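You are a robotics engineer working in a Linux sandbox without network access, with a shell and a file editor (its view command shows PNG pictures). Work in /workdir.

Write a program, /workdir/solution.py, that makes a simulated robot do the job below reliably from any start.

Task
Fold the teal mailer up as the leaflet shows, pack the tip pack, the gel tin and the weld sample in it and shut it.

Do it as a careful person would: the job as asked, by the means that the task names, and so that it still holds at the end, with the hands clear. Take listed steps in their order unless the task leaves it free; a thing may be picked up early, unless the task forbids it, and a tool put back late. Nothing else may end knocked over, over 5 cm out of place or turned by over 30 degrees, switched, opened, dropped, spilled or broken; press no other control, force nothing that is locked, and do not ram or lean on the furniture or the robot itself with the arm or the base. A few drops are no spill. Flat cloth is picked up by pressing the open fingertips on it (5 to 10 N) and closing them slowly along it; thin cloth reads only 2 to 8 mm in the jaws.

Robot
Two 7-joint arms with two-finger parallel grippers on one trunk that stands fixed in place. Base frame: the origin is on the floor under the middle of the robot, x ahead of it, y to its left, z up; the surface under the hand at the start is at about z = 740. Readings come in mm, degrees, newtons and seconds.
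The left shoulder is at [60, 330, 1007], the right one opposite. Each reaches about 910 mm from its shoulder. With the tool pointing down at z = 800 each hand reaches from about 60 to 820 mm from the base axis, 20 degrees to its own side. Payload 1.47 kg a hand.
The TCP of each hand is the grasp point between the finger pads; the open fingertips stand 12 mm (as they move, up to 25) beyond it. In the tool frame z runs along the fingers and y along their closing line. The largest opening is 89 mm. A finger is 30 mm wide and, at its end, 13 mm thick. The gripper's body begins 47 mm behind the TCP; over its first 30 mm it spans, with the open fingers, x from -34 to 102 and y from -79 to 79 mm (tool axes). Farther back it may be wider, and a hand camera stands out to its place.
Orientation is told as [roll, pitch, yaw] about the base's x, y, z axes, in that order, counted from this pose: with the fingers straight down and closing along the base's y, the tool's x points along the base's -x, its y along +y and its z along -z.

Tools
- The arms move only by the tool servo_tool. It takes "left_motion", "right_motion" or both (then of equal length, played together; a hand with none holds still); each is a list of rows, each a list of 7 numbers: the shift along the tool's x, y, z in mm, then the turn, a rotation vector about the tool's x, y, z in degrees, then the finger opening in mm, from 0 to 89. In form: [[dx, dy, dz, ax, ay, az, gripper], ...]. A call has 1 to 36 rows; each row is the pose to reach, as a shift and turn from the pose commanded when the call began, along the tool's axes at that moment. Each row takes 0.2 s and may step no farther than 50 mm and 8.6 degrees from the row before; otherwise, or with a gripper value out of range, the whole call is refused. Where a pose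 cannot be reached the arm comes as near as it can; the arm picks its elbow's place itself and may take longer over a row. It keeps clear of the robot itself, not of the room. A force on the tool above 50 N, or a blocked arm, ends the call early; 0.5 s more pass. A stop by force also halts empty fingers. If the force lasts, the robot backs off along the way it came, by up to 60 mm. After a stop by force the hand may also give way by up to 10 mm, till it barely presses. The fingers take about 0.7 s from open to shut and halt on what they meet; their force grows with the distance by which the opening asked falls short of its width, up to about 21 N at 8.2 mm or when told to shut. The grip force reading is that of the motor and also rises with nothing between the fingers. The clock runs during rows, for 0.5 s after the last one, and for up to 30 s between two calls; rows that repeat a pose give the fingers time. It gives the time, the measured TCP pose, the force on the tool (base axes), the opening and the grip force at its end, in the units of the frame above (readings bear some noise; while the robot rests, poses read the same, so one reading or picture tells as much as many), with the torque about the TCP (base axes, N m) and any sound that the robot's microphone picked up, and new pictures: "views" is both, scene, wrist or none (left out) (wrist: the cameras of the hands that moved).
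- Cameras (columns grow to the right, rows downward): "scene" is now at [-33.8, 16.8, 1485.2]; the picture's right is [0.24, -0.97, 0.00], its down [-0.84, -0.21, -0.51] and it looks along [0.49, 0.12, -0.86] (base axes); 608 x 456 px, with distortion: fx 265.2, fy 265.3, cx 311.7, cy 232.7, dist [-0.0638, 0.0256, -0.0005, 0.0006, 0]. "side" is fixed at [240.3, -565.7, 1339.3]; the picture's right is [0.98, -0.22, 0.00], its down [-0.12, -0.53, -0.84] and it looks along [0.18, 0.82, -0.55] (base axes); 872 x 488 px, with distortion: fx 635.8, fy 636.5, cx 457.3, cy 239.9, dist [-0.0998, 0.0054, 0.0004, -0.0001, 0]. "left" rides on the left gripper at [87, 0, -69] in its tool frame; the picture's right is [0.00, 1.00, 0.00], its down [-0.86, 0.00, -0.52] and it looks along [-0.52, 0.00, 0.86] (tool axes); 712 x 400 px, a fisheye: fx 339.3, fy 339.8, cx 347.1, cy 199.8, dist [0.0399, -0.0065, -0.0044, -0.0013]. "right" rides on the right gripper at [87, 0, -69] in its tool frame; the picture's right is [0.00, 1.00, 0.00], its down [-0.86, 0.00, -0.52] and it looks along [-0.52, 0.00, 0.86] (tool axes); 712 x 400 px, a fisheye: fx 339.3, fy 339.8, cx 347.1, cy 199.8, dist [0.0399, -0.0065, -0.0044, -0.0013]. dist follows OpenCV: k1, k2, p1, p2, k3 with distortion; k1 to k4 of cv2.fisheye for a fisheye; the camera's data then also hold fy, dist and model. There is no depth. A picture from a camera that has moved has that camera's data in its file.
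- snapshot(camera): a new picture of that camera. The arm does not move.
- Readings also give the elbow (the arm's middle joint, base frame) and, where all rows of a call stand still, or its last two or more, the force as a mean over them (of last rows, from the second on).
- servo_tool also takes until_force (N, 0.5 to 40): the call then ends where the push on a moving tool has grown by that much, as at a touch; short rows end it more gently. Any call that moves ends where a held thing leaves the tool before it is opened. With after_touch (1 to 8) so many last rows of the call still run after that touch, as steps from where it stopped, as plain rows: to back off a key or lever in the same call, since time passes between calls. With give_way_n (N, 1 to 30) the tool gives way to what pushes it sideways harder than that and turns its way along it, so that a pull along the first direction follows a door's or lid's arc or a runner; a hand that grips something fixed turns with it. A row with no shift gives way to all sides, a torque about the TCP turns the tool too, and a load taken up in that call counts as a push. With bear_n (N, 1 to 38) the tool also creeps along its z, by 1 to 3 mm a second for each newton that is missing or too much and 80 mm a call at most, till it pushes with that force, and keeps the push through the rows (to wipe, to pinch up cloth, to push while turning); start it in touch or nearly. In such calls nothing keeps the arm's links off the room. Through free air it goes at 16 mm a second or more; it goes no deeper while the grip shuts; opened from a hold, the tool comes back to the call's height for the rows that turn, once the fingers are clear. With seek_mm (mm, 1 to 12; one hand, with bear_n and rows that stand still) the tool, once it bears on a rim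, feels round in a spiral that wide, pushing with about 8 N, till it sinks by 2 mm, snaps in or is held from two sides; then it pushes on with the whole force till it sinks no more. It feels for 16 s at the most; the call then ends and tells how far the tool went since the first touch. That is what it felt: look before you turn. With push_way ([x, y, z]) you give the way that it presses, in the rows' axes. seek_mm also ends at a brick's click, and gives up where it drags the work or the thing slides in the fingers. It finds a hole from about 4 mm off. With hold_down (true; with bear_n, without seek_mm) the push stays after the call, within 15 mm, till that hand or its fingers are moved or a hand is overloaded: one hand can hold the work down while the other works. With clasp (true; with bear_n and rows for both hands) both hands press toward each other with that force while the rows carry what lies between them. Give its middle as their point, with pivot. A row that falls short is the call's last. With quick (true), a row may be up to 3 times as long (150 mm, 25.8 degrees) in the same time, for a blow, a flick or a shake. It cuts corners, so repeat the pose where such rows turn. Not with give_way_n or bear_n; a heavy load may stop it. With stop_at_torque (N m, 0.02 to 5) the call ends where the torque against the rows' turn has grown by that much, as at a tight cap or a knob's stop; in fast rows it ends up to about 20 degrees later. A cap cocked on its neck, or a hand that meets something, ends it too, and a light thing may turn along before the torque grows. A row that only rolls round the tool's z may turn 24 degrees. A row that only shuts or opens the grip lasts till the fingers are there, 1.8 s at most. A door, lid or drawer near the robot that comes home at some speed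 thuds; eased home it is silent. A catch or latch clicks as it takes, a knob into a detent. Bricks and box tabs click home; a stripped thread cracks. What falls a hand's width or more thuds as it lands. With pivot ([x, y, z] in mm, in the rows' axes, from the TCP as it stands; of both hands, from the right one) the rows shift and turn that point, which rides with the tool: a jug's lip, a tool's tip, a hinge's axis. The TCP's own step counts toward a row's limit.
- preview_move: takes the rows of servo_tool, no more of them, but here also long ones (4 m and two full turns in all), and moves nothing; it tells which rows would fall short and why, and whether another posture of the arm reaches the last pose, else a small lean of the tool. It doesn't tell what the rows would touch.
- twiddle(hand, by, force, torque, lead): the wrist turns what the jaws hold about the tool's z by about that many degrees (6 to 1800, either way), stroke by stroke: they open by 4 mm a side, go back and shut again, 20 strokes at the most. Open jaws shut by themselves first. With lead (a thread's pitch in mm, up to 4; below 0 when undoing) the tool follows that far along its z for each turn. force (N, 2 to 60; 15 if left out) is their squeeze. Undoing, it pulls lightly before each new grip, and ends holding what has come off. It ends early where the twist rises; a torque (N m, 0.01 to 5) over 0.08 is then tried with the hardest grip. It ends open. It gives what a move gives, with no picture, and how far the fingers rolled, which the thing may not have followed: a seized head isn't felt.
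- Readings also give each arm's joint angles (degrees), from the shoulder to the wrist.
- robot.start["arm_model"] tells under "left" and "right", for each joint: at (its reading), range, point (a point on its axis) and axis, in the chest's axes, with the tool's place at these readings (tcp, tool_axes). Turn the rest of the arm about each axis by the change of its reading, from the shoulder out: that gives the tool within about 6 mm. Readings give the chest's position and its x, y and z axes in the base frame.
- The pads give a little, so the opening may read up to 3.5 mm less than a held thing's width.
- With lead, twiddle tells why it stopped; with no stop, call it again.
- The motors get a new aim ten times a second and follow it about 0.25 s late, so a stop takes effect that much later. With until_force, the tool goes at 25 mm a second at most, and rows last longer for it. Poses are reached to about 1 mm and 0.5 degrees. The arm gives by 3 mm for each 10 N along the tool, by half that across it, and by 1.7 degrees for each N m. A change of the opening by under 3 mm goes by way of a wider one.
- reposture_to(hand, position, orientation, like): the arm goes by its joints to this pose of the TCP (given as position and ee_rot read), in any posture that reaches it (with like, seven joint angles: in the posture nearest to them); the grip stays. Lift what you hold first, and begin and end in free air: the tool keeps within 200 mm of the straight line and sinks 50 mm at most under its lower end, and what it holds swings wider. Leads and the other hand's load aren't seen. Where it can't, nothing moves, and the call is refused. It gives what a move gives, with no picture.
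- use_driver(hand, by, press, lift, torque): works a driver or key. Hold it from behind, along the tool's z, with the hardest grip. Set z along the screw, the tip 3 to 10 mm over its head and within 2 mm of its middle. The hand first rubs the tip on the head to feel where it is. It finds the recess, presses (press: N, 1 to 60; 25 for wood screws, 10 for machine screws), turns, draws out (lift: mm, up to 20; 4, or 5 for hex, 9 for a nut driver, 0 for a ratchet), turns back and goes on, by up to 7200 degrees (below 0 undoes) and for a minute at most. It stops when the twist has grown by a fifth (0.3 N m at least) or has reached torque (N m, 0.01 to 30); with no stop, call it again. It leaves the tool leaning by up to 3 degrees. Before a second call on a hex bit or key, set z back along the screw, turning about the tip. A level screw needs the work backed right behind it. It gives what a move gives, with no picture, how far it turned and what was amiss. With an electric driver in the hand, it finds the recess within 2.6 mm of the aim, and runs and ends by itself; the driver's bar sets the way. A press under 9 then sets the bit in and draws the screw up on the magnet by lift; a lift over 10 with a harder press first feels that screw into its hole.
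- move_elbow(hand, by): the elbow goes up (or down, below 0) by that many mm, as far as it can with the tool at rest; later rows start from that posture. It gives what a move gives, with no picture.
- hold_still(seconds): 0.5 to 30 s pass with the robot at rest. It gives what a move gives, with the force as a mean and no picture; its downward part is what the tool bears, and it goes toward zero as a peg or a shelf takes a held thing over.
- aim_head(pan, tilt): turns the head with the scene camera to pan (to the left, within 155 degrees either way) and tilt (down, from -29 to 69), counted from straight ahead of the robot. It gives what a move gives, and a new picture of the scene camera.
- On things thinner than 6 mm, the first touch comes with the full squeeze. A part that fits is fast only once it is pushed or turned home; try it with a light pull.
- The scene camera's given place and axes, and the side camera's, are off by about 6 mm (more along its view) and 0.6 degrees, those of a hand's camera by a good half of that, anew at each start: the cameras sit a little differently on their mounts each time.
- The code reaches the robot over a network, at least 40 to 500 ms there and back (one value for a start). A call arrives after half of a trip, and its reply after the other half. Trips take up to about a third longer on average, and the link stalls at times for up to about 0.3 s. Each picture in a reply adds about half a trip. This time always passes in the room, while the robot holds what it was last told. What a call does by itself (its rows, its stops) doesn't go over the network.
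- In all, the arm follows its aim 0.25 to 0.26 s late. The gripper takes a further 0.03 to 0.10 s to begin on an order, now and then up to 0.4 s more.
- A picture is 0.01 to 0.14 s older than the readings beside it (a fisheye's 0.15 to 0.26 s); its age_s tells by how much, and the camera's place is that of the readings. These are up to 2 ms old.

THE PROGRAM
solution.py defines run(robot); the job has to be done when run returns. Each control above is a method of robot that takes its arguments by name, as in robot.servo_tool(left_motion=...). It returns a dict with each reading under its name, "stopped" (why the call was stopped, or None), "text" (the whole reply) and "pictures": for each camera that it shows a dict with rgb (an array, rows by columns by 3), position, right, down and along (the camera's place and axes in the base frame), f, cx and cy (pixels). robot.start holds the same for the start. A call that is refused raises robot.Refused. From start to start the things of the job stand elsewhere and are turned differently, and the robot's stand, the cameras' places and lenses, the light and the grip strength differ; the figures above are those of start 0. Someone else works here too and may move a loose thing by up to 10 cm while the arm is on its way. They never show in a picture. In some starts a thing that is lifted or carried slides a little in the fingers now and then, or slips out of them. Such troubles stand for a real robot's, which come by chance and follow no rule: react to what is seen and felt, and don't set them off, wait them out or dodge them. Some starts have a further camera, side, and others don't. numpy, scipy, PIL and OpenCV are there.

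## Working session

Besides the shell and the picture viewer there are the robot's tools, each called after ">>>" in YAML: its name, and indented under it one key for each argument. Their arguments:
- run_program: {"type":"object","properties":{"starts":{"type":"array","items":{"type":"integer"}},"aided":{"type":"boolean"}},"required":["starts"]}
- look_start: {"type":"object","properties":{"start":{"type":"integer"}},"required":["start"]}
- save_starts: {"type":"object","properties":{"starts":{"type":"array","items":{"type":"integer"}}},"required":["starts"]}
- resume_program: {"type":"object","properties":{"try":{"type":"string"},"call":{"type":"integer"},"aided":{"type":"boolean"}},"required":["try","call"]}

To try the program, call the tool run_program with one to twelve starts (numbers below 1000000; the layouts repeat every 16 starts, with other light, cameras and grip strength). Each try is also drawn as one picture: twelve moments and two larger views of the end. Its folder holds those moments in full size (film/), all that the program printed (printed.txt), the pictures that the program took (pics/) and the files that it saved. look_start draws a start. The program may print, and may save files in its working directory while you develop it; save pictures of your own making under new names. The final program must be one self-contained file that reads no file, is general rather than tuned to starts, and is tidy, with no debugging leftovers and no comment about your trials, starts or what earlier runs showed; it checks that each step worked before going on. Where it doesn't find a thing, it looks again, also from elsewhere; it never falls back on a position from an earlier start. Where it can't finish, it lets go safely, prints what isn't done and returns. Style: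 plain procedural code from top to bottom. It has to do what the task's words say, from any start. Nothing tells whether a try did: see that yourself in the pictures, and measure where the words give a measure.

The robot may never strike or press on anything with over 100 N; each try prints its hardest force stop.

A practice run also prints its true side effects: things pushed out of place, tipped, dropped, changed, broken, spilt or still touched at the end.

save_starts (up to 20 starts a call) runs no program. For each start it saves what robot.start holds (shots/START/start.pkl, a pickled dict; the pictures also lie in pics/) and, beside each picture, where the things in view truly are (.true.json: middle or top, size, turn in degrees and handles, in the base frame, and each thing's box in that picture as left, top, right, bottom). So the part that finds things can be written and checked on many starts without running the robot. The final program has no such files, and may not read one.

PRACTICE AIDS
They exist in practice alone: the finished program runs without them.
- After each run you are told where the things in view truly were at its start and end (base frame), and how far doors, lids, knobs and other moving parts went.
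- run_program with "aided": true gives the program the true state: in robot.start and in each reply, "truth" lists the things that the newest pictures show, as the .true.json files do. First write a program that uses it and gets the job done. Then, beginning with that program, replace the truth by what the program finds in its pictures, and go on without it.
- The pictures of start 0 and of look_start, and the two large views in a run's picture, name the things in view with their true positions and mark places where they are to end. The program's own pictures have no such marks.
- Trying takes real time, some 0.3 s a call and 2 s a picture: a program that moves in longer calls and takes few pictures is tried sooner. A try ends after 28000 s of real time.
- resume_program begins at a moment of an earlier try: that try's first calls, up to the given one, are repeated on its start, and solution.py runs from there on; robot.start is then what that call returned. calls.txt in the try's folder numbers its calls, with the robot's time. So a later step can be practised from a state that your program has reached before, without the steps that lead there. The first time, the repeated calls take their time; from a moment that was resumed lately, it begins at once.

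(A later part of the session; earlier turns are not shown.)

>>> run_program:
  starts: [48,49,50,52,54,55,56,58]
  aided: true

```text
start 48: the program ran to its end; ended at 891 s after 564 calls; force stops 0; side effects: none; picture: runs/062_start48/film.png
truly, at the start (base frame, mm): teal mailer middle [403.0, 234.0, 741.0], turned -86.0 degrees; tip pack middle [325.0, -50.0, 748.0], turned 165.0 degrees; teal mailer inside top [407.0, 234.0, 743.0], turned -86.0 degrees; gel tin middle [529.0, 3.0, 749.0], turned -124.0 degrees; weld sample middle [588.0, -79.0, 749.0], turned 147.0 degrees; teal mailer front wall middle [323.0, 228.0, 741.0], turned to 0.0 degrees (shut 90.0, open 0.0); teal mailer back wall middle [483.0, 239.0, 741.0], turned to -0.0 degrees (shut 90.0, open 0.0); teal mailer left outer wall middle [394.0, 356.0, 741.0], turned to -0.0 degrees (shut 90.0, open 0.0); teal mailer left front ear middle [316.0, 340.0, 741.0], turned to -0.0 degrees (shut 90.0, open 0.0); teal mailer right outer wall middle [412.0, 111.0, 741.0], turned to -0.0 degrees (shut 90.0, open 0.0); teal mailer left back ear middle [473.0, 351.0, 741.0], turned to 0.0 degrees (shut 90.0, open 0.0); teal mailer right front ear middle [332.0, 116.0, 741.0], turned to -0.0 degrees (shut 90.0, open 0.0); teal mailer right back ear middle [490.0, 127.0, 741.0], turned to 0.0 degrees (shut 90.0, open 0.0); teal mailer left wall top middle [392.0, 388.0, 741.0], turned to -0.0 degrees (shut 90.0, open 0.0); teal mailer right wall top middle [414.0, 79.0, 741.0], turned to -0.0 degrees (shut 90.0, open 0.0); teal mailer lid middle [562.0, 245.0, 741.0], turned to -0.0 degrees (shut 90.0, open 0.0)
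truly, at the end (base frame, mm): teal mailer middle [379.0, 240.0, 742.0], turned -112.0 degrees; tip pack middle [325.0, -50.0, 748.0], turned 165.0 degrees; teal mailer inside top [382.0, 239.0, 743.0], turned -112.0 degrees; gel tin middle [529.0, 3.0, 749.0], turned -124.0 degrees; weld sample middle [588.0, -79.0, 749.0], turned 147.0 degrees; teal mailer left lid wing middle [480.0, 311.0, 849.0], turned to 0.1 degrees (shut 90.0, open 0.0); teal mailer right lid wing middle [404.0, 119.0, 849.0], turned to -0.6 degrees (shut 90.0, open 0.0); teal mailer tuck flap middle [451.0, 212.0, 923.0], turned to 1.0 degrees (shut 90.0, open 0.0); teal mailer left inner wall middle [417.0, 338.0, 804.0], turned to 71.4 degrees (shut 90.0, open 0.0); teal mailer left wall top middle [427.0, 362.0, 790.0], turned to 35.0 degrees (shut 90.0, open 0.0); teal mailer lid middle [442.0, 215.0, 848.0], turned to 0.7 degrees (shut 90.0, open 0.0); teal mailer left front ear middle [383.0, 338.0, 771.0], turned to 83.3 degrees (shut 90.0, open 0.0); teal mailer left back ear middle [445.0, 315.0, 772.0], turned to 81.2 degrees (shut 90.0, open 0.0); teal mailer left outer wall middle [420.0, 344.0, 764.0], turned to 50.5 degrees (shut 90.0, open 0.0); teal mailer right back ear middle [376.0, 140.0, 772.0], turned to 79.5 degrees (shut 90.0, open 0.0); teal mailer right front ear middle [315.0, 166.0, 771.0], turned to 83.2 degrees (shut 90.0, open 0.0)
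truly, parts that move: teal mailer front wall turns from 90 (shut) to 0 (open) degrees: 0 at the start, 0 to 149.5 on the way, 84.1 at the end; teal mailer back wall turns from 90 (shut) to 0 (open) degrees: -0 at the start, -0 to 145.6 on the way, 81.2 at the end; teal mailer left outer wall turns from 90 (shut) to 0 (open) degrees: -0 at the start, -0.1 to 90.5 on the way, 50.5 at the end; teal mailer left front ear turns from 90 (shut) to 0 (open) degrees: -0 at the start, -38.4 to 148.2 on the way, 83.3 at the end; teal mailer right outer wall turns from 90 (shut) to 0 (open) degrees: -0 at the start, -0.1 to 1.4 on the way, -0 at the end; teal mailer left back ear turns from 90 (shut) to 0 (open) degrees: 0 at the start, -21.3 to 146.8 on the way, 81.2 at the end; teal mailer right front ear turns from 90 (shut) to 0 (open) degrees: -0 at the start, -38.4 to 148.8 on the way, 83.2 at the end; teal mailer right back ear turns from 90 (shut) to 0 (open) degrees: 0 at the start, -21.3 to 144 on the way, 79.5 at the end
fold_side: the tab of the left wall did not click
fold_side: the tab of the left wall did not click
fold_side: the tab of the left wall did not click
Not done: the tab of the left wall did not click.

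start 49: the program ran to its end; ended at 995 s after 623 calls; force stops 0; side effects: none; picture: runs/062_start49/film.png
truly, at the start (base frame, mm): teal mailer middle [438.0, 93.0, 741.0], turned -6.0 degrees; tip pack middle [375.0, -129.0, 748.0], turned 112.0 degrees; teal mailer inside top [438.0, 97.0, 743.0], turned -6.0 degrees; gel tin middle [412.0, -229.0, 749.0], turned -172.0 degrees; weld sample middle [469.0, -102.0, 749.0], turned 88.0 degrees; teal mailer back wall middle [446.0, 174.0, 741.0], turned to -0.0 degrees (shut 90.0, open 0.0); teal mailer lid middle [454.0, 252.0, 741.0], turned to -0.0 degrees (shut 90.0, open 0.0); teal mailer left back ear middle [334.0, 184.0, 741.0], turned to 0.0 degrees (shut 90.0, open 0.0); teal mailer left lid wing middle [352.0, 263.0, 741.0], turned to 0.0 degrees (shut 90.0, open 0.0); teal mailer left outer wall middle [316.0, 106.0, 741.0], turned to -0.0 degrees (shut 90.0, open 0.0); teal mailer right back ear middle [558.0, 161.0, 741.0], turned to 0.0 degrees (shut 90.0, open 0.0); teal mailer right lid wing middle [557.0, 242.0, 741.0], turned to 0.0 degrees (shut 90.0, open 0.0); teal mailer tuck flap middle [462.0, 327.0, 741.0], turned to -0.0 degrees (shut 90.0, open 0.0); teal mailer left wall top middle [284.0, 109.0, 741.0], turned to -0.0 degrees (shut 90.0, open 0.0); teal mailer right outer wall middle [560.0, 81.0, 741.0], turned to -0.0 degrees (shut 90.0, open 0.0); teal mailer front wall middle [430.0, 14.0, 741.0], turned to 0.0 degrees (shut 90.0, open 0.0)
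truly, at the end (base frame, mm): teal mailer middle [393.0, 260.0, 741.0], turned -103.0 degrees; tip pack middle [375.0, -129.0, 748.0], turned 112.0 degrees; teal mailer inside top [397.0, 259.0, 743.0], turned -103.0 degrees; gel tin middle [412.0, -229.0, 749.0], turned -172.0 degrees; weld sample middle [469.0, -102.0, 749.0], turned 88.0 degrees; teal mailer left lid wing middle [481.0, 345.0, 849.0], turned to 0.3 degrees (shut 90.0, open 0.0); teal mailer tuck flap middle [467.0, 243.0, 923.0], turned to 1.0 degrees (shut 90.0, open 0.0); teal mailer right lid wing middle [435.0, 144.0, 849.0], turned to -1.0 degrees (shut 90.0, open 0.0); teal mailer left inner wall middle [416.0, 359.0, 802.0], turned to 69.7 degrees (shut 90.0, open 0.0); teal mailer lid middle [458.0, 245.0, 848.0], turned to 0.7 degrees (shut 90.0, open 0.0); teal mailer left wall top middle [423.0, 385.0, 791.0], turned to 41.7 degrees (shut 90.0, open 0.0); teal mailer left front ear middle [384.0, 355.0, 770.0], turned to 87.0 degrees (shut 90.0, open 0.0); teal mailer left back ear middle [447.0, 343.0, 772.0], turned to 82.3 degrees (shut 90.0, open 0.0); teal mailer left outer wall middle [419.0, 368.0, 764.0], turned to 51.7 degrees (shut 90.0, open 0.0); teal mailer right back ear middle [405.0, 160.0, 772.0], turned to 77.7 degrees (shut 90.0, open 0.0); teal mailer right front ear middle [343.0, 176.0, 770.0], turned to 83.2 degrees (shut 90.0, open 0.0)
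truly, parts that move: teal mailer back wall turns from 90 (shut) to 0 (open) degrees: -0 at the start, -0.1 to 148.2 on the way, 82.2 at the end; teal mailer lid turns from 90 (shut) to 0 (open) degrees: -0 at the start, -0.3 to 10 on the way, 0.7 at the end; teal mailer left back ear turns from 90 (shut) to 0 (open) degrees: 0 at the start, -27.8 to 146.6 on the way, 82.3 at the end; teal mailer left lid wing turns from 90 (shut) to 0 (open) degrees: 0 at the start, 0 to 0.5 on the way, 0.3 at the end; teal mailer left outer wall turns from 90 (shut) to 0 (open) degrees: -0 at the start, -0.1 to 90.6 on the way, 51.7 at the end; teal mailer right back ear turns from 90 (shut) to 0 (open) degrees: 0 at the start, -27.8 to 139.4 on the way, 77.7 at the end; teal mailer right lid wing turns from 90 (shut) to 0 (open) degrees: 0 at the start, -2.1 to 0.5 on the way, -1 at the end; teal mailer tuck flap turns from 90 (shut) to 0 (open) degrees: -0 at the start, -0 to 2.8 on the way, 1 at the end
fold_side: something is under the holding hand
fold_side: the tab of the left wall did not click
fold_side: the tab of the left wall did not click
Not done: the tab of the left wall did not click.

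start 50: the program ran to its end; ended at 892 s after 566 calls; force stops 0; side effects: none; picture: runs/062_start50/film.png
truly, at the start (base frame, mm): teal mailer middle [339.0, 164.0, 741.0], turned -103.0 degrees; tip pack middle [440.0, -152.0, 748.0], turned 7.0 degrees; teal mailer inside top [343.0, 163.0, 743.0], turned -103.0 degrees; gel tin middle [531.0, -38.0, 749.0], turned 91.0 degrees; weld sample middle [264.0, -149.0, 749.0], turned 100.0 degrees; teal mailer back wall middle [418.0, 146.0, 741.0], turned to -0.0 degrees (shut 90.0, open 0.0); teal mailer left back ear middle [441.0, 256.0, 741.0], turned to 0.0 degrees (shut 90.0, open 0.0); teal mailer lid middle [495.0, 129.0, 741.0], turned to -0.0 degrees (shut 90.0, open 0.0); teal mailer left lid wing middle [518.0, 229.0, 741.0], turned to 0.0 degrees (shut 90.0, open 0.0); teal mailer left outer wall middle [366.0, 283.0, 741.0], turned to -0.0 degrees (shut 90.0, open 0.0); teal mailer left wall top middle [373.0, 315.0, 741.0], turned to -0.0 degrees (shut 90.0, open 0.0); teal mailer left inner wall middle [380.0, 345.0, 741.0], turned to -0.0 degrees (shut 90.0, open 0.0); teal mailer right back ear middle [392.0, 37.0, 741.0], turned to 0.0 degrees (shut 90.0, open 0.0); teal mailer front wall middle [261.0, 181.0, 741.0], turned to 0.0 degrees (shut 90.0, open 0.0); teal mailer left front ear middle [287.0, 291.0, 741.0], turned to -0.0 degrees (shut 90.0, open 0.0); teal mailer tuck flap middle [568.0, 112.0, 741.0], turned to -0.0 degrees (shut 90.0, open 0.0)
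truly, at the end (base frame, mm): teal mailer middle [387.0, 273.0, 742.0], turned -110.0 degrees; tip pack middle [440.0, -152.0, 748.0], turned 7.0 degrees; teal mailer inside top [390.0, 271.0, 743.0], turned -110.0 degrees; gel tin middle [531.0, -38.0, 749.0], turned 91.0 degrees; weld sample middle [264.0, -149.0, 749.0], turned 100.0 degrees; teal mailer left lid wing middle [487.0, 346.0, 848.0], turned to 0.1 degrees (shut 90.0, open 0.0); teal mailer tuck flap middle [464.0, 245.0, 922.0], turned to 1.0 degrees (shut 90.0, open 0.0); teal mailer right lid wing middle [418.0, 152.0, 848.0], turned to -1.4 degrees (shut 90.0, open 0.0); teal mailer left inner wall middle [422.0, 371.0, 805.0], turned to 72.9 degrees (shut 90.0, open 0.0); teal mailer lid middle [452.0, 249.0, 848.0], turned to -0.5 degrees (shut 90.0, open 0.0); teal mailer left wall top middle [431.0, 395.0, 791.0], turned to 31.8 degrees (shut 90.0, open 0.0); teal mailer left front ear middle [389.0, 369.0, 770.0], turned to 87.0 degrees (shut 90.0, open 0.0); teal mailer left back ear middle [450.0, 349.0, 772.0], turned to 80.7 degrees (shut 90.0, open 0.0); teal mailer left outer wall middle [424.0, 378.0, 764.0], turned to 51.8 degrees (shut 90.0, open 0.0); teal mailer right back ear middle [387.0, 173.0, 772.0], turned to 79.0 degrees (shut 90.0, open 0.0); teal mailer right front ear middle [327.0, 196.0, 770.0], turned to 83.9 degrees (shut 90.0, open 0.0)
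truly, parts that move: teal mailer back wall turns from 90 (shut) to 0 (open) degrees: -0 at the start, -0 to 147.7 on the way, 81 at the end; teal mailer left back ear turns from 90 (shut) to 0 (open) degrees: 0 at the start, -27.7 to 143.8 on the way, 80.7 at the end; teal mailer lid turns from 90 (shut) to 0 (open) degrees: -0 at the start, -0.5 to 10.6 on the way, -0.5 at the end; teal mailer left lid wing turns from 90 (shut) to 0 (open) degrees: 0 at the start, 0 to 0.1 on the way, 0.1 at the end; teal mailer left outer wall turns from 90 (shut) to 0 (open) degrees: -0 at the start, -0.1 to 90.5 on the way, 51.8 at the end; teal mailer left wall top turns from 90 (shut) to 0 (open) degrees: -0 at the start, -3.2 to 61 on the way, 31.8 at the end; teal mailer left inner wall turns from 90 (shut) to 0 (open) degrees: -0 at the start, -2.3 to 124.7 on the way, 72.9 at the end; teal mailer right back ear turns from 90 (shut) to 0 (open) degrees: 0 at the start, -27.7 to 143.1 on the way, 79 at the end
fold_side: something is under the holding hand
fold_side: the tab of the left wall did not click
fold_side: the tab of the left wall did not click
Not done: the tab of the left wall did not click.

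start 52: the program ran to its end; ended at 830 s after 576 calls; force stops 0; side effects: none; picture: runs/062_start52/film.png
truly, at the start (base frame, mm): teal mailer middle [413.0, 117.0, 741.0], turned -61.0 degrees; tip pack middle [434.0, -178.0, 748.0], turned 100.0 degrees; teal mailer inside top [416.0, 119.0, 743.0], turned -61.0 degrees; gel tin middle [403.0, -300.0, 749.0], turned -118.0 degrees; weld sample middle [608.0, -246.0, 749.0], turned -131.0 degrees; teal mailer front wall middle [343.0, 78.0, 741.0], turned to 0.0 degrees (shut 90.0, open 0.0); teal mailer right front ear middle [399.0, -20.0, 741.0], turned to -0.0 degrees (shut 90.0, open 0.0); teal mailer back wall middle [483.0, 157.0, 741.0], turned to -0.0 degrees (shut 90.0, open 0.0); teal mailer left front ear middle [289.0, 176.0, 741.0], turned to -0.0 degrees (shut 90.0, open 0.0); teal mailer right outer wall middle [473.0, 10.0, 741.0], turned to -0.0 degrees (shut 90.0, open 0.0); teal mailer left outer wall middle [353.0, 224.0, 741.0], turned to -0.0 degrees (shut 90.0, open 0.0); teal mailer right wall top middle [489.0, -18.0, 741.0], turned to -0.0 degrees (shut 90.0, open 0.0); teal mailer right back ear middle [537.0, 58.0, 741.0], turned to 0.0 degrees (shut 90.0, open 0.0); teal mailer left wall top middle [337.0, 252.0, 741.0], turned to -0.0 degrees (shut 90.0, open 0.0); teal mailer left back ear middle [426.0, 254.0, 741.0], turned to 0.0 degrees (shut 90.0, open 0.0); teal mailer right inner wall middle [504.0, -45.0, 741.0], turned to -0.0 degrees (shut 90.0, open 0.0)
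truly, at the end (base frame, mm): teal mailer middle [418.0, 212.0, 742.0], turned -112.0 degrees; tip pack middle [434.0, -178.0, 748.0], turned 100.0 degrees; teal mailer inside top [422.0, 211.0, 743.0], turned -112.0 degrees; gel tin middle [403.0, -300.0, 749.0], turned -118.0 degrees; weld sample middle [608.0, -246.0, 749.0], turned -131.0 degrees; teal mailer left lid wing middle [522.0, 282.0, 848.0], turned to 0.1 degrees (shut 90.0, open 0.0); teal mailer right lid wing middle [446.0, 90.0, 848.0], turned to -0.0 degrees (shut 90.0, open 0.0); teal mailer tuck flap middle [495.0, 182.0, 922.0], turned to 1.0 degrees (shut 90.0, open 0.0); teal mailer left inner wall middle [457.0, 310.0, 805.0], turned to 71.5 degrees (shut 90.0, open 0.0); teal mailer left wall top middle [466.0, 333.0, 790.0], turned to 33.2 degrees (shut 90.0, open 0.0); teal mailer lid middle [484.0, 186.0, 848.0], turned to 0.7 degrees (shut 90.0, open 0.0); teal mailer left front ear middle [423.0, 309.0, 770.0], turned to 85.4 degrees (shut 90.0, open 0.0); teal mailer left back ear middle [485.0, 286.0, 773.0], turned to 80.0 degrees (shut 90.0, open 0.0); teal mailer left outer wall middle [460.0, 316.0, 764.0], turned to 50.7 degrees (shut 90.0, open 0.0); teal mailer right back ear middle [416.0, 112.0, 773.0], turned to 79.6 degrees (shut 90.0, open 0.0); teal mailer right front ear middle [355.0, 136.0, 770.0], turned to 79.4 degrees (shut 90.0, open 0.0)
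truly, parts that move: teal mailer front wall turns from 90 (shut) to 0 (open) degrees: 0 at the start, 0 to 148.7 on the way, 86.3 at the end; teal mailer right front ear turns from 90 (shut) to 0 (open) degrees: -0 at the start, -35.2 to 147.9 on the way, 79.4 at the end; teal mailer back wall turns from 90 (shut) to 0 (open) degrees: -0 at the start, -0 to 146.4 on the way, 79.8 at the end; teal mailer left front ear turns from 90 (shut) to 0 (open) degrees: -0 at the start, -35.2 to 152.9 on the way, 85.4 at the end; teal mailer right outer wall turns from 90 (shut) to 0 (open) degrees: -0 at the start, -0.1 to 1.5 on the way, -0 at the end; teal mailer left outer wall turns from 90 (shut) to 0 (open) degrees: -0 at the start, -0.1 to 90.7 on the way, 50.7 at the end; teal mailer right wall top turns from 90 (shut) to 0 (open) degrees: -0 at the start, -0.4 to 0.1 on the way, 0 at the end; teal mailer right back ear turns from 90 (shut) to 0 (open) degrees: 0 at the start, -23.1 to 143.6 on the way, 79.6 at the end
fold_side: the tab of the left wall did not click
fold_side: the tab of the left wall did not click
fold_side: the tab of the left wall did not click
Not done: the tab of the left wall did not click.

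start 54: the program ran to its end; ended at 963 s after 654 calls; force stops 0; side effects: none; picture: runs/062_start54/film.png
truly, at the start (base frame, mm): teal mailer middle [356.0, 191.0, 741.0], turned -87.0 degrees; tip pack middle [318.0, -100.0, 748.0], turned 40.0 degrees; teal mailer inside top [360.0, 192.0, 743.0], turned -87.0 degrees; gel tin middle [546.0, 7.0, 749.0], turned -179.0 degrees; weld sample middle [474.0, -100.0, 749.0], turned 172.0 degrees; teal mailer left back ear middle [429.0, 308.0, 741.0], turned to 0.0 degrees (shut 90.0, open 0.0); teal mailer left lid wing middle [510.0, 303.0, 741.0], turned to 0.0 degrees (shut 90.0, open 0.0); teal mailer back wall middle [436.0, 196.0, 741.0], turned to -0.0 degrees (shut 90.0, open 0.0); teal mailer lid middle [515.0, 200.0, 741.0], turned to -0.0 degrees (shut 90.0, open 0.0); teal mailer left outer wall middle [349.0, 314.0, 741.0], turned to -0.0 degrees (shut 90.0, open 0.0); teal mailer left wall top middle [348.0, 346.0, 741.0], turned to -0.0 degrees (shut 90.0, open 0.0); teal mailer left inner wall middle [346.0, 378.0, 741.0], turned to -0.0 degrees (shut 90.0, open 0.0); teal mailer tuck flap middle [590.0, 204.0, 741.0], turned to -0.0 degrees (shut 90.0, open 0.0); teal mailer right inner wall middle [365.0, 5.0, 741.0], turned to -0.0 degrees (shut 90.0, open 0.0); teal mailer left front ear middle [271.0, 300.0, 741.0], turned to -0.0 degrees (shut 90.0, open 0.0); teal mailer right lid wing middle [520.0, 97.0, 741.0], turned to 0.0 degrees (shut 90.0, open 0.0)
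truly, at the end (base frame, mm): teal mailer middle [381.0, 257.0, 741.0], turned -108.0 degrees; tip pack middle [318.0, -100.0, 748.0], turned 40.0 degrees; teal mailer inside top [385.0, 256.0, 743.0], turned -108.0 degrees; gel tin middle [546.0, 7.0, 749.0], turned -179.0 degrees; weld sample middle [474.0, -100.0, 749.0], turned 172.0 degrees; teal mailer left lid wing middle [479.0, 335.0, 848.0], turned to 0.1 degrees (shut 90.0, open 0.0); teal mailer right lid wing middle [415.0, 138.0, 848.0], turned to 0.0 degrees (shut 90.0, open 0.0); teal mailer tuck flap middle [458.0, 233.0, 922.0], turned to 1.0 degrees (shut 90.0, open 0.0); teal mailer left inner wall middle [413.0, 356.0, 802.0], turned to 79.6 degrees (shut 90.0, open 0.0); teal mailer left wall top middle [421.0, 381.0, 790.0], turned to 32.5 degrees (shut 90.0, open 0.0); teal mailer lid middle [447.0, 236.0, 848.0], turned to 0.7 degrees (shut 90.0, open 0.0); teal mailer left front ear middle [380.0, 355.0, 771.0], turned to 84.0 degrees (shut 90.0, open 0.0); teal mailer left back ear middle [443.0, 336.0, 772.0], turned to 79.9 degrees (shut 90.0, open 0.0); teal mailer left outer wall middle [416.0, 364.0, 764.0], turned to 50.9 degrees (shut 90.0, open 0.0); teal mailer right back ear middle [385.0, 158.0, 772.0], turned to 81.9 degrees (shut 90.0, open 0.0); teal mailer right front ear middle [323.0, 179.0, 771.0], turned to 83.4 degrees (shut 90.0, open 0.0)
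truly, parts that move: teal mailer left back ear turns from 90 (shut) to 0 (open) degrees: 0 at the start, -23.2 to 144 on the way, 79.9 at the end; teal mailer left lid wing turns from 90 (shut) to 0 (open) degrees: 0 at the start, 0 to 0.1 on the way, 0.1 at the end; teal mailer back wall turns from 90 (shut) to 0 (open) degrees: -0 at the start, -0 to 146.3 on the way, 80.3 at the end; teal mailer lid turns from 90 (shut) to 0 (open) degrees: -0 at the start, -0.2 to 10.4 on the way, 0.7 at the end; teal mailer left outer wall turns from 90 (shut) to 0 (open) degrees: -0 at the start, -0.1 to 90.5 on the way, 50.9 at the end; teal mailer left wall top turns from 90 (shut) to 0 (open) degrees: -0 at the start, -0.2 to 60.7 on the way, 32.5 at the end; teal mailer left inner wall turns from 90 (shut) to 0 (open) degrees: -0 at the start, -5 to 135.5 on the way, 79.6 at the end; teal mailer tuck flap turns from 90 (shut) to 0 (open) degrees: -0 at the start, -0 to 2.9 on the way, 1 at the end
raise_front: the front wall is not in the fingers
raise_front: the front wall is not in the fingers
fold_side: the tab of the left wall did not click
fold_side: the tab of the left wall did not click
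fold_side: the tab of the left wall did not click
Not done: the tab of the left wall did not click.

start 55: the program ran to its end; ended at 1198 s after 716 calls; force stops 1, the hardest at 50 N; side effects: none; picture: runs/062_start55/film.png
truly, at the start (base frame, mm): teal mailer middle [548.0, 218.0, 741.0], turned 52.0 degrees; tip pack middle [649.0, -30.0, 748.0], turned -74.0 degrees; teal mailer inside top [545.0, 220.0, 743.0], turned 52.0 degrees; gel tin middle [398.0, -109.0, 749.0], turned -41.0 degrees; weld sample middle [563.0, -55.0, 749.0], turned -126.0 degrees; teal mailer lid middle [423.0, 317.0, 741.0], turned to -0.0 degrees (shut 90.0, open 0.0); teal mailer back wall middle [485.0, 268.0, 741.0], turned to -0.0 degrees (shut 90.0, open 0.0); teal mailer right lid wing middle [487.0, 398.0, 741.0], turned to 0.0 degrees (shut 90.0, open 0.0); teal mailer right back ear middle [556.0, 355.0, 741.0], turned to 0.0 degrees (shut 90.0, open 0.0); teal mailer tuck flap middle [364.0, 364.0, 741.0], turned to -0.0 degrees (shut 90.0, open 0.0); teal mailer left lid wing middle [359.0, 236.0, 741.0], turned to 0.0 degrees (shut 90.0, open 0.0); teal mailer left back ear middle [416.0, 179.0, 741.0], turned to 0.0 degrees (shut 90.0, open 0.0); teal mailer right outer wall middle [624.0, 313.0, 741.0], turned to -0.0 degrees (shut 90.0, open 0.0); teal mailer right wall top middle [644.0, 339.0, 741.0], turned to -0.0 degrees (shut 90.0, open 0.0); teal mailer left outer wall middle [472.0, 122.0, 741.0], turned to -0.0 degrees (shut 90.0, open 0.0); teal mailer right inner wall middle [664.0, 363.0, 741.0], turned to -0.0 degrees (shut 90.0, open 0.0)
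truly, at the end (base frame, mm): teal mailer middle [440.0, 244.0, 741.0], turned -109.0 degrees; tip pack middle [649.0, -30.0, 748.0], turned -74.0 degrees; teal mailer inside top [444.0, 243.0, 743.0], turned -109.0 degrees; gel tin middle [398.0, -109.0, 749.0], turned -41.0 degrees; weld sample middle [563.0, -55.0, 749.0], turned -126.0 degrees; teal mailer left lid wing middle [538.0, 319.0, 848.0], turned to 0.4 degrees (shut 90.0, open 0.0); teal mailer right lid wing middle [472.0, 124.0, 848.0], turned to -0.8 degrees (shut 90.0, open 0.0); teal mailer tuck flap middle [516.0, 218.0, 922.0], turned to 1.0 degrees (shut 90.0, open 0.0); teal mailer left inner wall middle [474.0, 342.0, 803.0], turned to 72.7 degrees (shut 90.0, open 0.0); teal mailer left wall top middle [482.0, 367.0, 790.0], turned to 36.7 degrees (shut 90.0, open 0.0); teal mailer lid middle [505.0, 222.0, 848.0], turned to 0.1 degrees (shut 90.0, open 0.0); teal mailer left front ear middle [441.0, 341.0, 770.0], turned to 85.2 degrees (shut 90.0, open 0.0); teal mailer left back ear middle [502.0, 321.0, 772.0], turned to 82.1 degrees (shut 90.0, open 0.0); teal mailer left outer wall middle [476.0, 349.0, 764.0], turned to 51.2 degrees (shut 90.0, open 0.0); teal mailer right back ear middle [442.0, 145.0, 772.0], turned to 82.2 degrees (shut 90.0, open 0.0); teal mailer right front ear middle [381.0, 167.0, 770.0], turned to 83.5 degrees (shut 90.0, open 0.0)
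truly, parts that move: teal mailer lid turns from 90 (shut) to 0 (open) degrees: -0 at the start, -0.2 to 10.2 on the way, 0.1 at the end; teal mailer back wall turns from 90 (shut) to 0 (open) degrees: -0 at the start, -0.1 to 146.4 on the way, 80.9 at the end; teal mailer right lid wing turns from 90 (shut) to 0 (open) degrees: 0 at the start, -0.9 to 0.9 on the way, -0.8 at the end; teal mailer right back ear turns from 90 (shut) to 0 (open) degrees: 0 at the start, -23.4 to 146.5 on the way, 82.2 at the end; teal mailer tuck flap turns from 90 (shut) to 0 (open) degrees: -0 at the start, -0 to 2.9 on the way, 1 at the end; teal mailer left lid wing turns from 90 (shut) to 0 (open) degrees: 0 at the start, 0 to 0.7 on the way, 0.4 at the end; teal mailer left back ear turns from 90 (shut) to 0 (open) degrees: 0 at the start, -23.4 to 145.7 on the way, 82.1 at the end; teal mailer right outer wall turns from 90 (shut) to 0 (open) degrees: -0 at the start, -0.1 to 3.4 on the way, 0 at the end
place_blank: stopped in row 17 (left hand): the force on the tool passed its limit at 50 N (the readings are from after the stop); the commanded pose is now the measured one
fold_side: the tab of the left wall did not click
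fold_side: the tab of the left wall did not click
fold_side: the tab of the left wall did not click
Not done: the tab of the left wall did not click.

start 56: the program ran to its end; ended at 853 s after 558 calls; force stops 0; side effects: none; picture: runs/062_start56/film.png
truly, at the start (base frame, mm): teal mailer middle [325.0, 281.0, 741.0], turned -91.0 degrees; tip pack middle [623.0, 97.0, 748.0], turned 41.0 degrees; teal mailer inside top [329.0, 281.0, 743.0], turned -91.0 degrees; gel tin middle [642.0, -60.0, 749.0], turned -180.0 degrees; weld sample middle [447.0, -34.0, 749.0], turned -133.0 degrees; teal mailer right inner wall middle [323.0, 94.0, 741.0], turned to 0.0 degrees (shut 90.0, open 0.0); teal mailer right back ear middle [403.0, 167.0, 741.0], turned to 0.0 degrees (shut 90.0, open 0.0); teal mailer right wall top middle [323.0, 126.0, 741.0], turned to -0.0 degrees (shut 90.0, open 0.0); teal mailer right lid wing middle [483.0, 176.0, 741.0], turned to 0.0 degrees (shut 90.0, open 0.0); teal mailer back wall middle [405.0, 280.0, 741.0], turned to -0.0 degrees (shut 90.0, open 0.0); teal mailer lid middle [484.0, 279.0, 741.0], turned to -0.0 degrees (shut 90.0, open 0.0); teal mailer left back ear middle [405.0, 392.0, 741.0], turned to 0.0 degrees (shut 90.0, open 0.0); teal mailer right outer wall middle [323.0, 158.0, 741.0], turned to -0.0 degrees (shut 90.0, open 0.0); teal mailer left lid wing middle [486.0, 382.0, 741.0], turned to 0.0 degrees (shut 90.0, open 0.0); teal mailer left outer wall middle [326.0, 403.0, 741.0], turned to -0.0 degrees (shut 90.0, open 0.0); teal mailer tuck flap middle [559.0, 278.0, 741.0], turned to -0.0 degrees (shut 90.0, open 0.0)
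truly, at the end (base frame, mm): teal mailer middle [380.0, 281.0, 742.0], turned -104.0 degrees; tip pack middle [623.0, 97.0, 748.0], turned 41.0 degrees; teal mailer inside top [384.0, 280.0, 743.0], turned -104.0 degrees; gel tin middle [642.0, -60.0, 749.0], turned -180.0 degrees; weld sample middle [447.0, -34.0, 749.0], turned -133.0 degrees; teal mailer left lid wing middle [472.0, 364.0, 848.0], turned to 0.1 degrees (shut 90.0, open 0.0); teal mailer right lid wing middle [422.0, 164.0, 848.0], turned to 0.1 degrees (shut 90.0, open 0.0); teal mailer tuck flap middle [458.0, 262.0, 922.0], turned to 1.0 degrees (shut 90.0, open 0.0); teal mailer left inner wall middle [405.0, 383.0, 804.0], turned to 71.7 degrees (shut 90.0, open 0.0); teal mailer left wall top middle [411.0, 408.0, 790.0], turned to 33.8 degrees (shut 90.0, open 0.0); teal mailer lid middle [447.0, 264.0, 848.0], turned to 0.7 degrees (shut 90.0, open 0.0); teal mailer left front ear middle [372.0, 378.0, 770.0], turned to 85.3 degrees (shut 90.0, open 0.0); teal mailer left back ear middle [436.0, 364.0, 772.0], turned to 79.2 degrees (shut 90.0, open 0.0); teal mailer left outer wall middle [407.0, 390.0, 764.0], turned to 50.3 degrees (shut 90.0, open 0.0); teal mailer right back ear middle [390.0, 182.0, 772.0], turned to 80.4 degrees (shut 90.0, open 0.0); teal mailer right front ear middle [327.0, 199.0, 770.0], turned to 84.3 degrees (shut 90.0, open 0.0)
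truly, parts that move: teal mailer right inner wall turns from 90 (shut) to 0 (open) degrees: 0 at the start, 0 to 0.4 on the way, 0.3 at the end; teal mailer right back ear turns from 90 (shut) to 0 (open) degrees: 0 at the start, -22.4 to 144.1 on the way, 80.4 at the end; teal mailer right wall top turns from 90 (shut) to 0 (open) degrees: -0 at the start, -0.4 to 0.2 on the way, 0.1 at the end; teal mailer right lid wing turns from 90 (shut) to 0 (open) degrees: 0 at the start, 0 to 0.4 on the way, 0.1 at the end; teal mailer back wall turns from 90 (shut) to 0 (open) degrees: -0 at the start, -0 to 146 on the way, 80.3 at the end; teal mailer lid turns from 90 (shut) to 0 (open) degrees: -0 at the start, -0.2 to 10.4 on the way, 0.7 at the end; teal mailer left back ear turns from 90 (shut) to 0 (open) degrees: 0 at the start, -22.4 to 143.3 on the way, 79.2 at the end; teal mailer right outer wall turns from 90 (shut) to 0 (open) degrees: -0 at the start, -0.3 to 1.4 on the way, -0 at the end
fold_side: the tab of the left wall did not click
fold_side: the tab of the left wall did not click
fold_side: the tab of the left wall did not click
Not done: the tab of the left wall did not click.

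start 58: the program ran to its end; ended at 931 s after 600 calls; force stops 0; side effects: none; picture: runs/062_start58/film.png
truly, at the start (base frame, mm): teal mailer middle [325.0, 155.0, 741.0], turned -68.0 degrees; tip pack middle [324.0, -168.0, 748.0], turned 170.0 degrees; teal mailer inside top [329.0, 157.0, 743.0], turned -68.0 degrees; gel tin middle [426.0, -144.0, 749.0], turned 2.0 degrees; weld sample middle [534.0, -118.0, 749.0], turned -175.0 degrees; teal mailer back wall middle [400.0, 185.0, 741.0], turned to -0.0 degrees (shut 90.0, open 0.0); teal mailer right back ear middle [440.0, 80.0, 741.0], turned to 0.0 degrees (shut 90.0, open 0.0); teal mailer lid middle [473.0, 214.0, 741.0], turned to -0.0 degrees (shut 90.0, open 0.0); teal mailer right lid wing middle [511.0, 119.0, 741.0], turned to 0.0 degrees (shut 90.0, open 0.0); teal mailer right outer wall middle [370.0, 41.0, 741.0], turned to -0.0 degrees (shut 90.0, open 0.0); teal mailer tuck flap middle [543.0, 242.0, 741.0], turned to -0.0 degrees (shut 90.0, open 0.0); teal mailer right wall top middle [382.0, 11.0, 741.0], turned to -0.0 degrees (shut 90.0, open 0.0); teal mailer left lid wing middle [435.0, 310.0, 741.0], turned to 0.0 degrees (shut 90.0, open 0.0); teal mailer left back ear middle [357.0, 289.0, 741.0], turned to 0.0 degrees (shut 90.0, open 0.0); teal mailer right inner wall middle [394.0, -18.0, 741.0], turned to -0.0 degrees (shut 90.0, open 0.0); teal mailer front wall middle [250.0, 125.0, 741.0], turned to 0.0 degrees (shut 90.0, open 0.0)
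truly, at the end (base frame, mm): teal mailer middle [353.0, 205.0, 742.0], turned -119.0 degrees; tip pack middle [324.0, -168.0, 748.0], turned 170.0 degrees; teal mailer inside top [356.0, 203.0, 743.0], turned -119.0 degrees; gel tin middle [426.0, -144.0, 749.0], turned 2.0 degrees; weld sample middle [534.0, -118.0, 749.0], turned -175.0 degrees; teal mailer left lid wing middle [463.0, 262.0, 848.0], turned to 0.1 degrees (shut 90.0, open 0.0); teal mailer right lid wing middle [362.0, 82.0, 848.0], turned to -0.3 degrees (shut 90.0, open 0.0); teal mailer tuck flap middle [422.0, 166.0, 922.0], turned to 1.0 degrees (shut 90.0, open 0.0); teal mailer left inner wall middle [404.0, 297.0, 803.0], turned to 82.4 degrees (shut 90.0, open 0.0); teal mailer left wall top middle [417.0, 320.0, 790.0], turned to 26.8 degrees (shut 90.0, open 0.0); teal mailer lid middle [413.0, 172.0, 848.0], turned to 0.7 degrees (shut 90.0, open 0.0); teal mailer left front ear middle [369.0, 302.0, 772.0], turned to 82.5 degrees (shut 90.0, open 0.0); teal mailer left back ear middle [429.0, 271.0, 772.0], turned to 79.1 degrees (shut 90.0, open 0.0); teal mailer left outer wall middle [407.0, 303.0, 764.0], turned to 50.6 degrees (shut 90.0, open 0.0); teal mailer right back ear middle [336.0, 106.0, 772.0], turned to 77.4 degrees (shut 90.0, open 0.0); teal mailer right front ear middle [279.0, 141.0, 772.0], turned to 84.6 degrees (shut 90.0, open 0.0)
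truly, parts that move: teal mailer back wall turns from 90 (shut) to 0 (open) degrees: -0 at the start, -0 to 147.3 on the way, 80.6 at the end; teal mailer right back ear turns from 90 (shut) to 0 (open) degrees: 0 at the start, -26.2 to 144.5 on the way, 77.4 at the end; teal mailer lid turns from 90 (shut) to 0 (open) degrees: -0 at the start, -0 to 10.2 on the way, 0.7 at the end; teal mailer right lid wing turns from 90 (shut) to 0 (open) degrees: 0 at the start, -0.3 to 0.4 on the way, -0.3 at the end; teal mailer right outer wall turns from 90 (shut) to 0 (open) degrees: -0 at the start, -0.1 to 4.9 on the way, -0 at the end; teal mailer tuck flap turns from 90 (shut) to 0 (open) degrees: -0 at the start, -0 to 2.9 on the way, 1 at the end; teal mailer right wall top turns from 90 (shut) to 0 (open) degrees: -0 at the start, -0.4 to 0.2 on the way, 0 at the end; teal mailer left lid wing turns from 90 (shut) to 0 (open) degrees: 0 at the start, 0 to 0.1 on the way, 0.1 at the end
fold_side: the tab of the left wall did not click
fold_side: the tab of the left wall did not click
fold_side: the tab of the left wall did not click
Not done: the tab of the left wall did not click.
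```

```bash
cd /workdir; ./lg2 62 48 "checkpoint fold_ears_left" "PRINT" | grep -v "posture\|press_on\|catch_edge"; sed -n 118,160p dev/s1.py | cut -c1-250
```

```text
== checkpoint fold_ears_L 566.5 real 899 err [0. 0. 0.] {}
605 square_walls l [-59 -89 44] F [0 0 -1] g 0.0 e2.1 
606 square_walls l [-59 -65 43] F [-1 -2 0] g 0.0 e1.3 fr:93, x:375, yaw:-112 
610 square_walls l [-59 -87 42] F [0 0 0] g 0.0 e1.3 fr:89 
614 square_walls l [-38 135 196] F [0 0 -1] g 0.0 e2.1 
616 square_walls l [-39 51 196] F [0 1 1] g 0.0 e1.2 bk:93, lid:5 
620 square_walls l [-39 113 197] F [0 -1 0] g 0.0 e2.4 bk:86, lid:2 
622 square_walls l [-169 17 262] F [0 1 1] g 0.0 e2.6 
625 lift_off<square_walls r [183 -5 151] F [0 -1 -1] g 57.5 e0.7 
== checkpoint square_walls 627.7 real 973 err [0. 0. 0.] {}
678 raise_side<fold_side l [-162 -10 62] F [-4 0 6] g 40.8 e5.4 L top:10, L inner:54 
684 raise_side<fold_side l [-205 -11 16] F [0 0 0] g 39.9 e1.9 L top:1, L inner:27 
686 raise_side<fold_side l [-149 -11 46] F [-3 0 1] g 40.3 e1.5 L outer:8, L top:11, L inner:51 
688 raise_side<fold_side l [-167 -10 39] F [0 1 0] g 3.0 e0.6 
693 raise_side<fold_side l [-95 -11 95] F [-4 -3 8] g 3.0 e3.6 L fr ear:90, L bk ear:90, L outer:90, L top:-2, L inner:-2 
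698 raise_side<fold_side l [-136 -11 82] F [-2 0 4] g 3.0 e2.3 L fr ear:84, L bk ear:82, L outer:54, L top:4, L inner:21 
699 raise_side<fold_side l [-136 -11 81] F [0 0 0] g 15.8 e1.4 L inner:17 
700 raise_side<fold_side l [-191 -11 131] F [1 0 0] g 15.8 e1.6 fr:86, L top:3, L inner:16 
705 lock_side<fold_side l [-125 -11 72] F [0 -1 0] g 49.8 e0.7 L fr ear:89, L bk ear:89, L outer:87, L inner:18 
709 lock_side<fold_side l [-82 -11 53] F [-1 1 3] g 56.0 e1.7 L bk ear:90, L outer:90, L top:44, L inner:45, y:236 
712 lock_side<fold_side l [-83 -11 28] F [1 -1 3] g 31.1 e1.6 L top:67, L inner:85 LIM [-8 -6 13 158 -12 26 175] 
714 lock_side<fold_side l [-92 -11 28] F [4 -1 4] g 12.5 e1.0 L top:63, L inner:117 LIM [-17 -6 21 157 -11 26 173] 
716 lock_side<fold_side l [-91 -11 29] F [2 -2 -2] g 9.2 e1.7 L top:60, L inner:120 
717 lock_side<fold_side l [-91 -11 28] F [1 -2 5] g 9.2 e2.7 
718 lock_side<fold_side l [-91 -11 28] F [3 -7 16] g 9.2 e6.4 
719 lock_side<fold_side l [-91 -10 27] F [3 -8 20] g 9.2 e8.8 L top:61, L inner:118 
721 lock_side<fold_side l [-91 -9 26] F [3 1 0] g 25.8 e8.8 L outer:89, L top:57, L inner:109, x:377 
723 lock_side<fold_side l [-90 -10 75] F [0 1 0] g 0.1 e0.1 L fr ear:83, L bk ear:82, L outer:52, L top:35, L inner:70 
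724 lock_side<fold_side l [-91 -11 63] F [0 0 1] g 0.1 e1.0 L outer:51, L top:38, L inner:80 
725 bear<lock_side l [-91 -11 62] F [0 0 5] g 0.1 e2.9 L bk ear:81 
726 bear<lock_side l [-91 -10 62] F [0 -5 12] g 0.1 e4.6 
727 lock_side<fold_side l [-100 -11 143] F [0 0 0] g 59.9 e0.7 L top:35, L inner:70 
730 lift_off<fold_side r [134 -7 149] F [-1 0 -1] g 58.2 e1.5 
PRINT fold_side:the tab of the L did not click
def side_wall(h):
    s = side_of(h); n = np.array([s, 0, 0.]); g = 40; v = -10; h0 = np.array([93.2 * s, v, 0])
    Rl = lambda lean: leaning((lean * s, 0), FRONT)
    outer = lambda p, lean, g: at(p, Rl(lean), g, pad(Rl(lean), g, n))
    R = Rl(6); A = pad(R, g, n); e = polar(h0, n, 0, 131)
    travel(h, outer(e + UP * 50, 6, g), 100); move(**{h: outer(e + UP * 4, 6, g)}, step=20); settle(h)
    move(**{h: shift(h, (0, 0, -4))}, step=2); bear(h, 3, 1.2); st('table', h, A)
    for i in range(10):
        f = force(h) @ n
        if f > 4.5: break
        move(**{h: shift(h, -n * (8 if i == 0 else 2))}, step=2); st('in', h, A)
    c = S['M'].T @ (S[h][0] + R @ (A + [0, 0, tipoff(g)]) - S['O']); r = (c - h0) @ n - 60; c0 = c - n * r
    for a in (0, 33):
        move(**{h: [outer(polar(c0, n, th, r), 6 + th / 6, g) for th in np.arange(a + 3, a + 34, 3.)]}); log('lifted', h)
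    note(S['robot'].hold_still(seconds=2))
    move(**{h: [outer(polar(c0, n, 62, r + 8), 17, g), outer(polar(c0, n, 45, r + 14), 18, g), outer(polar(c0, n, 25, r + 14), 20, g), outer((222 * s, v, 8), 20, g)]}, step=10); log('released', h); snap(h)
    move(**{h: [outer((u * s, v, z), 20, g) for u, z in ((203, 8), (192, 20), (182, 31), (172, 37), (166, 39))]}, step=8); log('scooped', h)
    move(**{h: [outer((166 * s, v, 39), 20, x) for x in (30, 20, 10, 3)] + [(None, None, 0)] * 3}); log('grasped', h)
    held = lambda th, lean, g=0: outer(polar(polar(h0 + UP * 1.35, n, th, 58), n, 90 - lean, 33) + n * 1.4, lean, g)
    move(**{h: [held(th, np.interp(th, [10, 90], [20, 5])) for th in np.arange(10, 51, 5.)]}); log('half', h)
    move(**{h: [held(th, np.interp(th, [10, 90], [20, 5])) for th in np.arange(55, 96, 5.)]}); log('up', h)
    note(S['robot'].hold_still(seconds=4)); snap(h)
    if S['truth']['teal mailer ' + h + ' outer wall']['now'] < 40: raise Abort()
    move(**{h: [held(th, np.interp(th, [50, 90], [15, 5])) for th in np.arange(90, 54, -5.)] + [(None, None, 16)] * 3}); log('opened', h)
    move(**{h: [shift(h, (13 * s, 0, 50)), shift(h, (55 * s, 0, 50))]}); log('off', h); snap(h)
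def side_over(h):
    s = side_of(h); n = np.array([s, 0, 0.]); v = -10
    Rl = lambda lean: leaning((lean * s, 0), FRONT)
    outer = lambda p, lean, g: at(p, Rl(lean), g, pad(Rl(lean), g, n))
    inner = lambda p, lean, g: at(p, Rl(lean), g, pad(Rl(lean), g, -n))
    move(**{h: [inner((190 * s, v, 125), 15, 10), inner((185 * s, v, 76), 15, 10), inner((150 * s, v, 74), 20, 30), inner((125 * s, v, 78), 20, 40), inner((101 * s, v, 80), 20, 50)]}, step=15); log('upright', h)
    for u, z in ((85, 77), (75, 70), (68, 62)):
        move(**{h: inner((u * s, v, z), 20, 55)}, step=4); log('break', h)
    move(**{h: inner((55 * s, v, 62), 20, 55)}, step=6); log('over', h)
    move(**{h: [outer((u * s, v, z), lean, g) for u, z, lean, g in ((97, 45, 20, 47), (97, 39, 12, 43), (98, 35, 3, 38), (100, 30, -7, 31))]}, step=5, astep=3); log('down', h)
    move(**{h: [outer((99 * s, v, 29), -8, x) for x in (25, 19, 13, 7, 7)]}); log('pinch', h)
    move(**{h: [at((90 * s, v, 30), Rl(0), 4)] * 2}, astep=3); log('shut', h)
    for i in range(3):
        move(**{h: shift(h, (0, 0, -4))}, step=2); log('tug', h)
        if 'click' in S['r']['text'] or force(h)[2] > 25: break
    move(**{h: [(None, None, 25)] * 3 + [at((90 * s, v, 75), Rl(0), 25), at((90 * s, v, 75), Rl(6), 0)] + [(None, None, 0)] * 2}); log('off', h)
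    move(**{h: at((90 * s, v, 63), Rl(6), 0)}, step=5); bear(h, 10); log('top', h)
    move(**{h: at((90 * s, v, 110), Rl(6), 30)}); angles('side', (h,)); frame()
```

```bash
cd /workdir && for r in 041 042 043; do grep -H "^upright\|^break\|^over\|^down\|^pinch\|^shut\|^tug\|^off\|^top\|^side\|click" runs/${r}_start0/log.txt | sed -e "s/'//g; s/right /R /g; s/left /L /g; s/ wall//g; s/front/fr/g; s/back/bk/g; s/: /:/g; s/  */ /g; s/runs.\(...\)_start0.log.txt/\1/; s/oth \[[^]]*\]//" | cut -c1-190; done | head -48
```

```text
041:off l [-190 -11 131] F [-0.1 0.4 0.3] g 15.7  
041:upR l [-123 -10 72] F [ 0.1 0.3 -0.8] g 50.2  {L outer:89, L fr ear:89, L bk ear:89} 
041:break l [-110 -11 69] F [-0.6 -0.7 1.8] g 55.0  {L top:23, L inner:15, L outer:90} 
041:break l [-101 -11 61] F [-1.2 -1. 2.7] g 56.0  {L top:42, L inner:21} [[362.0, 246.0, 741.0], -90.0, 0] 
041:break l [-94 -10 55] F [-0.6 0.6 3.2] g 56.4  {L top:60} 
041:over l [-81 -11 54] F [-1.8 0.4 1.9] g 56.4  {L top:68, L inner:18} 
041:down l [-83 -10 35] F [-0.4 -0.5 3. ] g 24.4  {L top:84, L inner:64} [-20 -16 23 164 12 31 172] 
041:shut l [-88 -11 39] F [ 1.5 1.8 -0.5] g 13.5  {L top:76, L inner:96, L outer:89} [[362.0, 247.0, 743.0], -89.0, 1] [-21 -16 22 164 12 32 171] 
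041:tug l [-89 -11 36] F [-0.3 0.1 2.1] g 13.1  [[362.0, 247.0, 742.0], -89.0, 0] [-21 -16 22 164 12 31 171] 
041:tug l [-89 -10 35] F [-0.1 -1.1 5.6] g 13.1  {L top:74} [[362.0, 247.0, 741.0], -89.0, 0] [-21 -16 22 164 12 31 171] 
041:tug l [-89 -10 35] F [ 0.3 -5.5 16.4] g 13.1  {L inner:97} [-21 -16 23 164 12 31 171] 
041:tug l [-89 -10 34] F [-0.4 -6.2 17.6] g 13.6  [-21 -15 23 164 12 30 171] 
041:tug l [-90 -8 29] F [-4.3 -2.7 10.8] g 9.6  {L top:70, L inner:110, L outer:90} [-22 -14 23 164 11 29 171] 
041:tug l [-91 -8 27] F [-2.5 -3.6 13.6] g 9.6  {L top:73, L inner:107} [-22 -13 23 164 11 28 171] 
041:side {R top:1, R fr ear:86, R bk ear:83, L top:74, L inner:105, L outer:90, L fr ear:89} [[362.0, 247.0, 742.0], -89.0, 0]
042:top l [-89 -5 61] F [-0.3 -2.3 7.1] g 0.0  {L top:80, L inner:99} [[361.0, 246.0, 741.0], -89.0, 0] 
042:heard:click
042:top l [-89 -4 61] F [ 0.2 -2.5 14.6] g 0.0  
042:off l [-91 -6 85] F [-0.6 -0.3 0.1] g 0.0  
042:top l [-90 -6 61] F [ 0.7 -1.2 6.2] g 0.0  [[362.0, 246.0, 741.0], -90.0, 0] 
042:top l [-90 -5 61] F [ 1.1 -4.5 15.8] g 0.0  [[363.0, 246.0, 741.0], -90.0, 0] 
042:off l [-90 -6 87] F [0. 0.8 0.2] g 0.0  
043:upR l [-124 -10 72] F [-0.9 0.9 -0.6] g 49.0  {L top:14, L outer:88, L fr ear:89, L bk ear:89} [[361.0, 246.0, 742.0], -89.0, 0] 
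043:break l [-110 -12 69] F [-1.7 0.4 0.8] g 54.9  {L top:24, L inner:13, L outer:90, L fr ear:90} 
043:break l [-100 -11 62] F [-2.5 -0.4 2.9] g 55.8  {L top:42, L inner:19} [[361.0, 246.0, 741.0], -89.0, 0] 
043:break l [-94 -10 55] F [-2. -0.4 3.9] g 56.0  {L top:62} 
043:over l [-81 -11 54] F [-1.1 -0.7 1.9] g 56.0  {L top:69, L inner:16} 
043:down l [-83 -11 29] F [0.9 1.3 1.6] g 31.5  {L top:88, L inner:63, L outer:88} [[361.0, 246.0, 742.0], -89.0, 0] [-40 -18 49 164 15 30 175] 
043:pinch l [-92 -10 30] F [ 8.2 -0.7 4.8] g 12.6  {L top:71, L inner:109, L outer:90} [-46 -21 55 164 20 31 170] 
043:shut l [-90 -10 31] F [-2.8 0.2 0.4] g 9.6  {L top:66, L inner:114} 
043:tug l [-90 -10 30] F [-3.3 -0.9 7.5] g 9.6  [[361.0, 246.0, 741.0], -89.0, 0] 
043:tug l [-90 -10 28] F [-2.5 -2.6 14.8] g 9.6  {L top:74, L inner:107} 
043:tug l [-90 -9 24] F [-1.5 -1.2 14.4] g 9.6  {L top:75, L inner:105} 
043:off l [-89 -11 76] F [-0.2 0.2 -0.5] g 0.0  {L inner:104} [[361.0, 246.0, 742.0], -89.0, 0] 
043:top l [-89 -10 61] F [-0.3 -2.1 8.5] g 0.0  {L top:81, L inner:98} [[361.0, 246.0, 741.0], -89.0, 0] heard:click
043:side {R top:1, R fr ear:86, R bk ear:83, L top:81, L inner:98, L outer:90, L fr ear:89} [[361.0, 246.0, 742.0], -89.0, 0]
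043:off r [192 -9 131] F [0.2 0.3 1. ] g 16.0  
043:upR r [125 -11 71] F [-0.2 0.4 -0.1] g 49.7  {R top:16, R outer:86, R fr ear:89} [[363.0, 246.0, 741.0], -89.0, 0] 
043:break r [112 -9 68] F [ 2. -0.7 0.6] g 54.4  {R top:27, R inner:11, R outer:90, R fr ear:90} [[363.0, 246.0, 742.0], -89.0, 0] 
043:break r [100 -10 62] F [ 1.7 -0.1 2.4] g 55.3  {R top:42, R inner:18} [[363.0, 246.0, 741.0], -89.0, 0] 
043:break r [94 -9 55] F [ 2.3 -0.3 3.5] g 55.7  {R top:63} 
043:over r [81 -8 53] F [ 2. -0. 1.2] g 55.7  {R top:70, R inner:15} 
043:down r [85 -9 30] F [-1.8 0. 1.9] g 30.8  {R top:88, R inner:64} [[363.0, 245.0, 742.0], -89.0, 0] 
043:pinch r [ 93 -10 30] F [-4.9 1. 0.3] g 12.5  {R top:70, R inner:110} [[362.0, 243.0, 742.0], -89.0, 0] 
043:shut r [ 91 -10 30] F [-3.1 0.7 0.2] g 9.1  {R top:65, R inner:115} [[362.0, 244.0, 742.0], -89.0, 0] 
043:tug r [ 90 -10 29] F [ 0.8 -0.3 5.6] g 9.1  [[362.0, 245.0, 741.0], -89.0, 0] 
043:tug r [ 90 -10 28] F [ 3.4 -2.4 11.4] g 9.1  {R top:69, R inner:111} 
043:tug r [90 -9 26] F [ 3.1 -1.1 13.4] g 9.6  {R top:74, R inner:106} [[362.0, 245.0, 742.0], -89.0, 0] 
```

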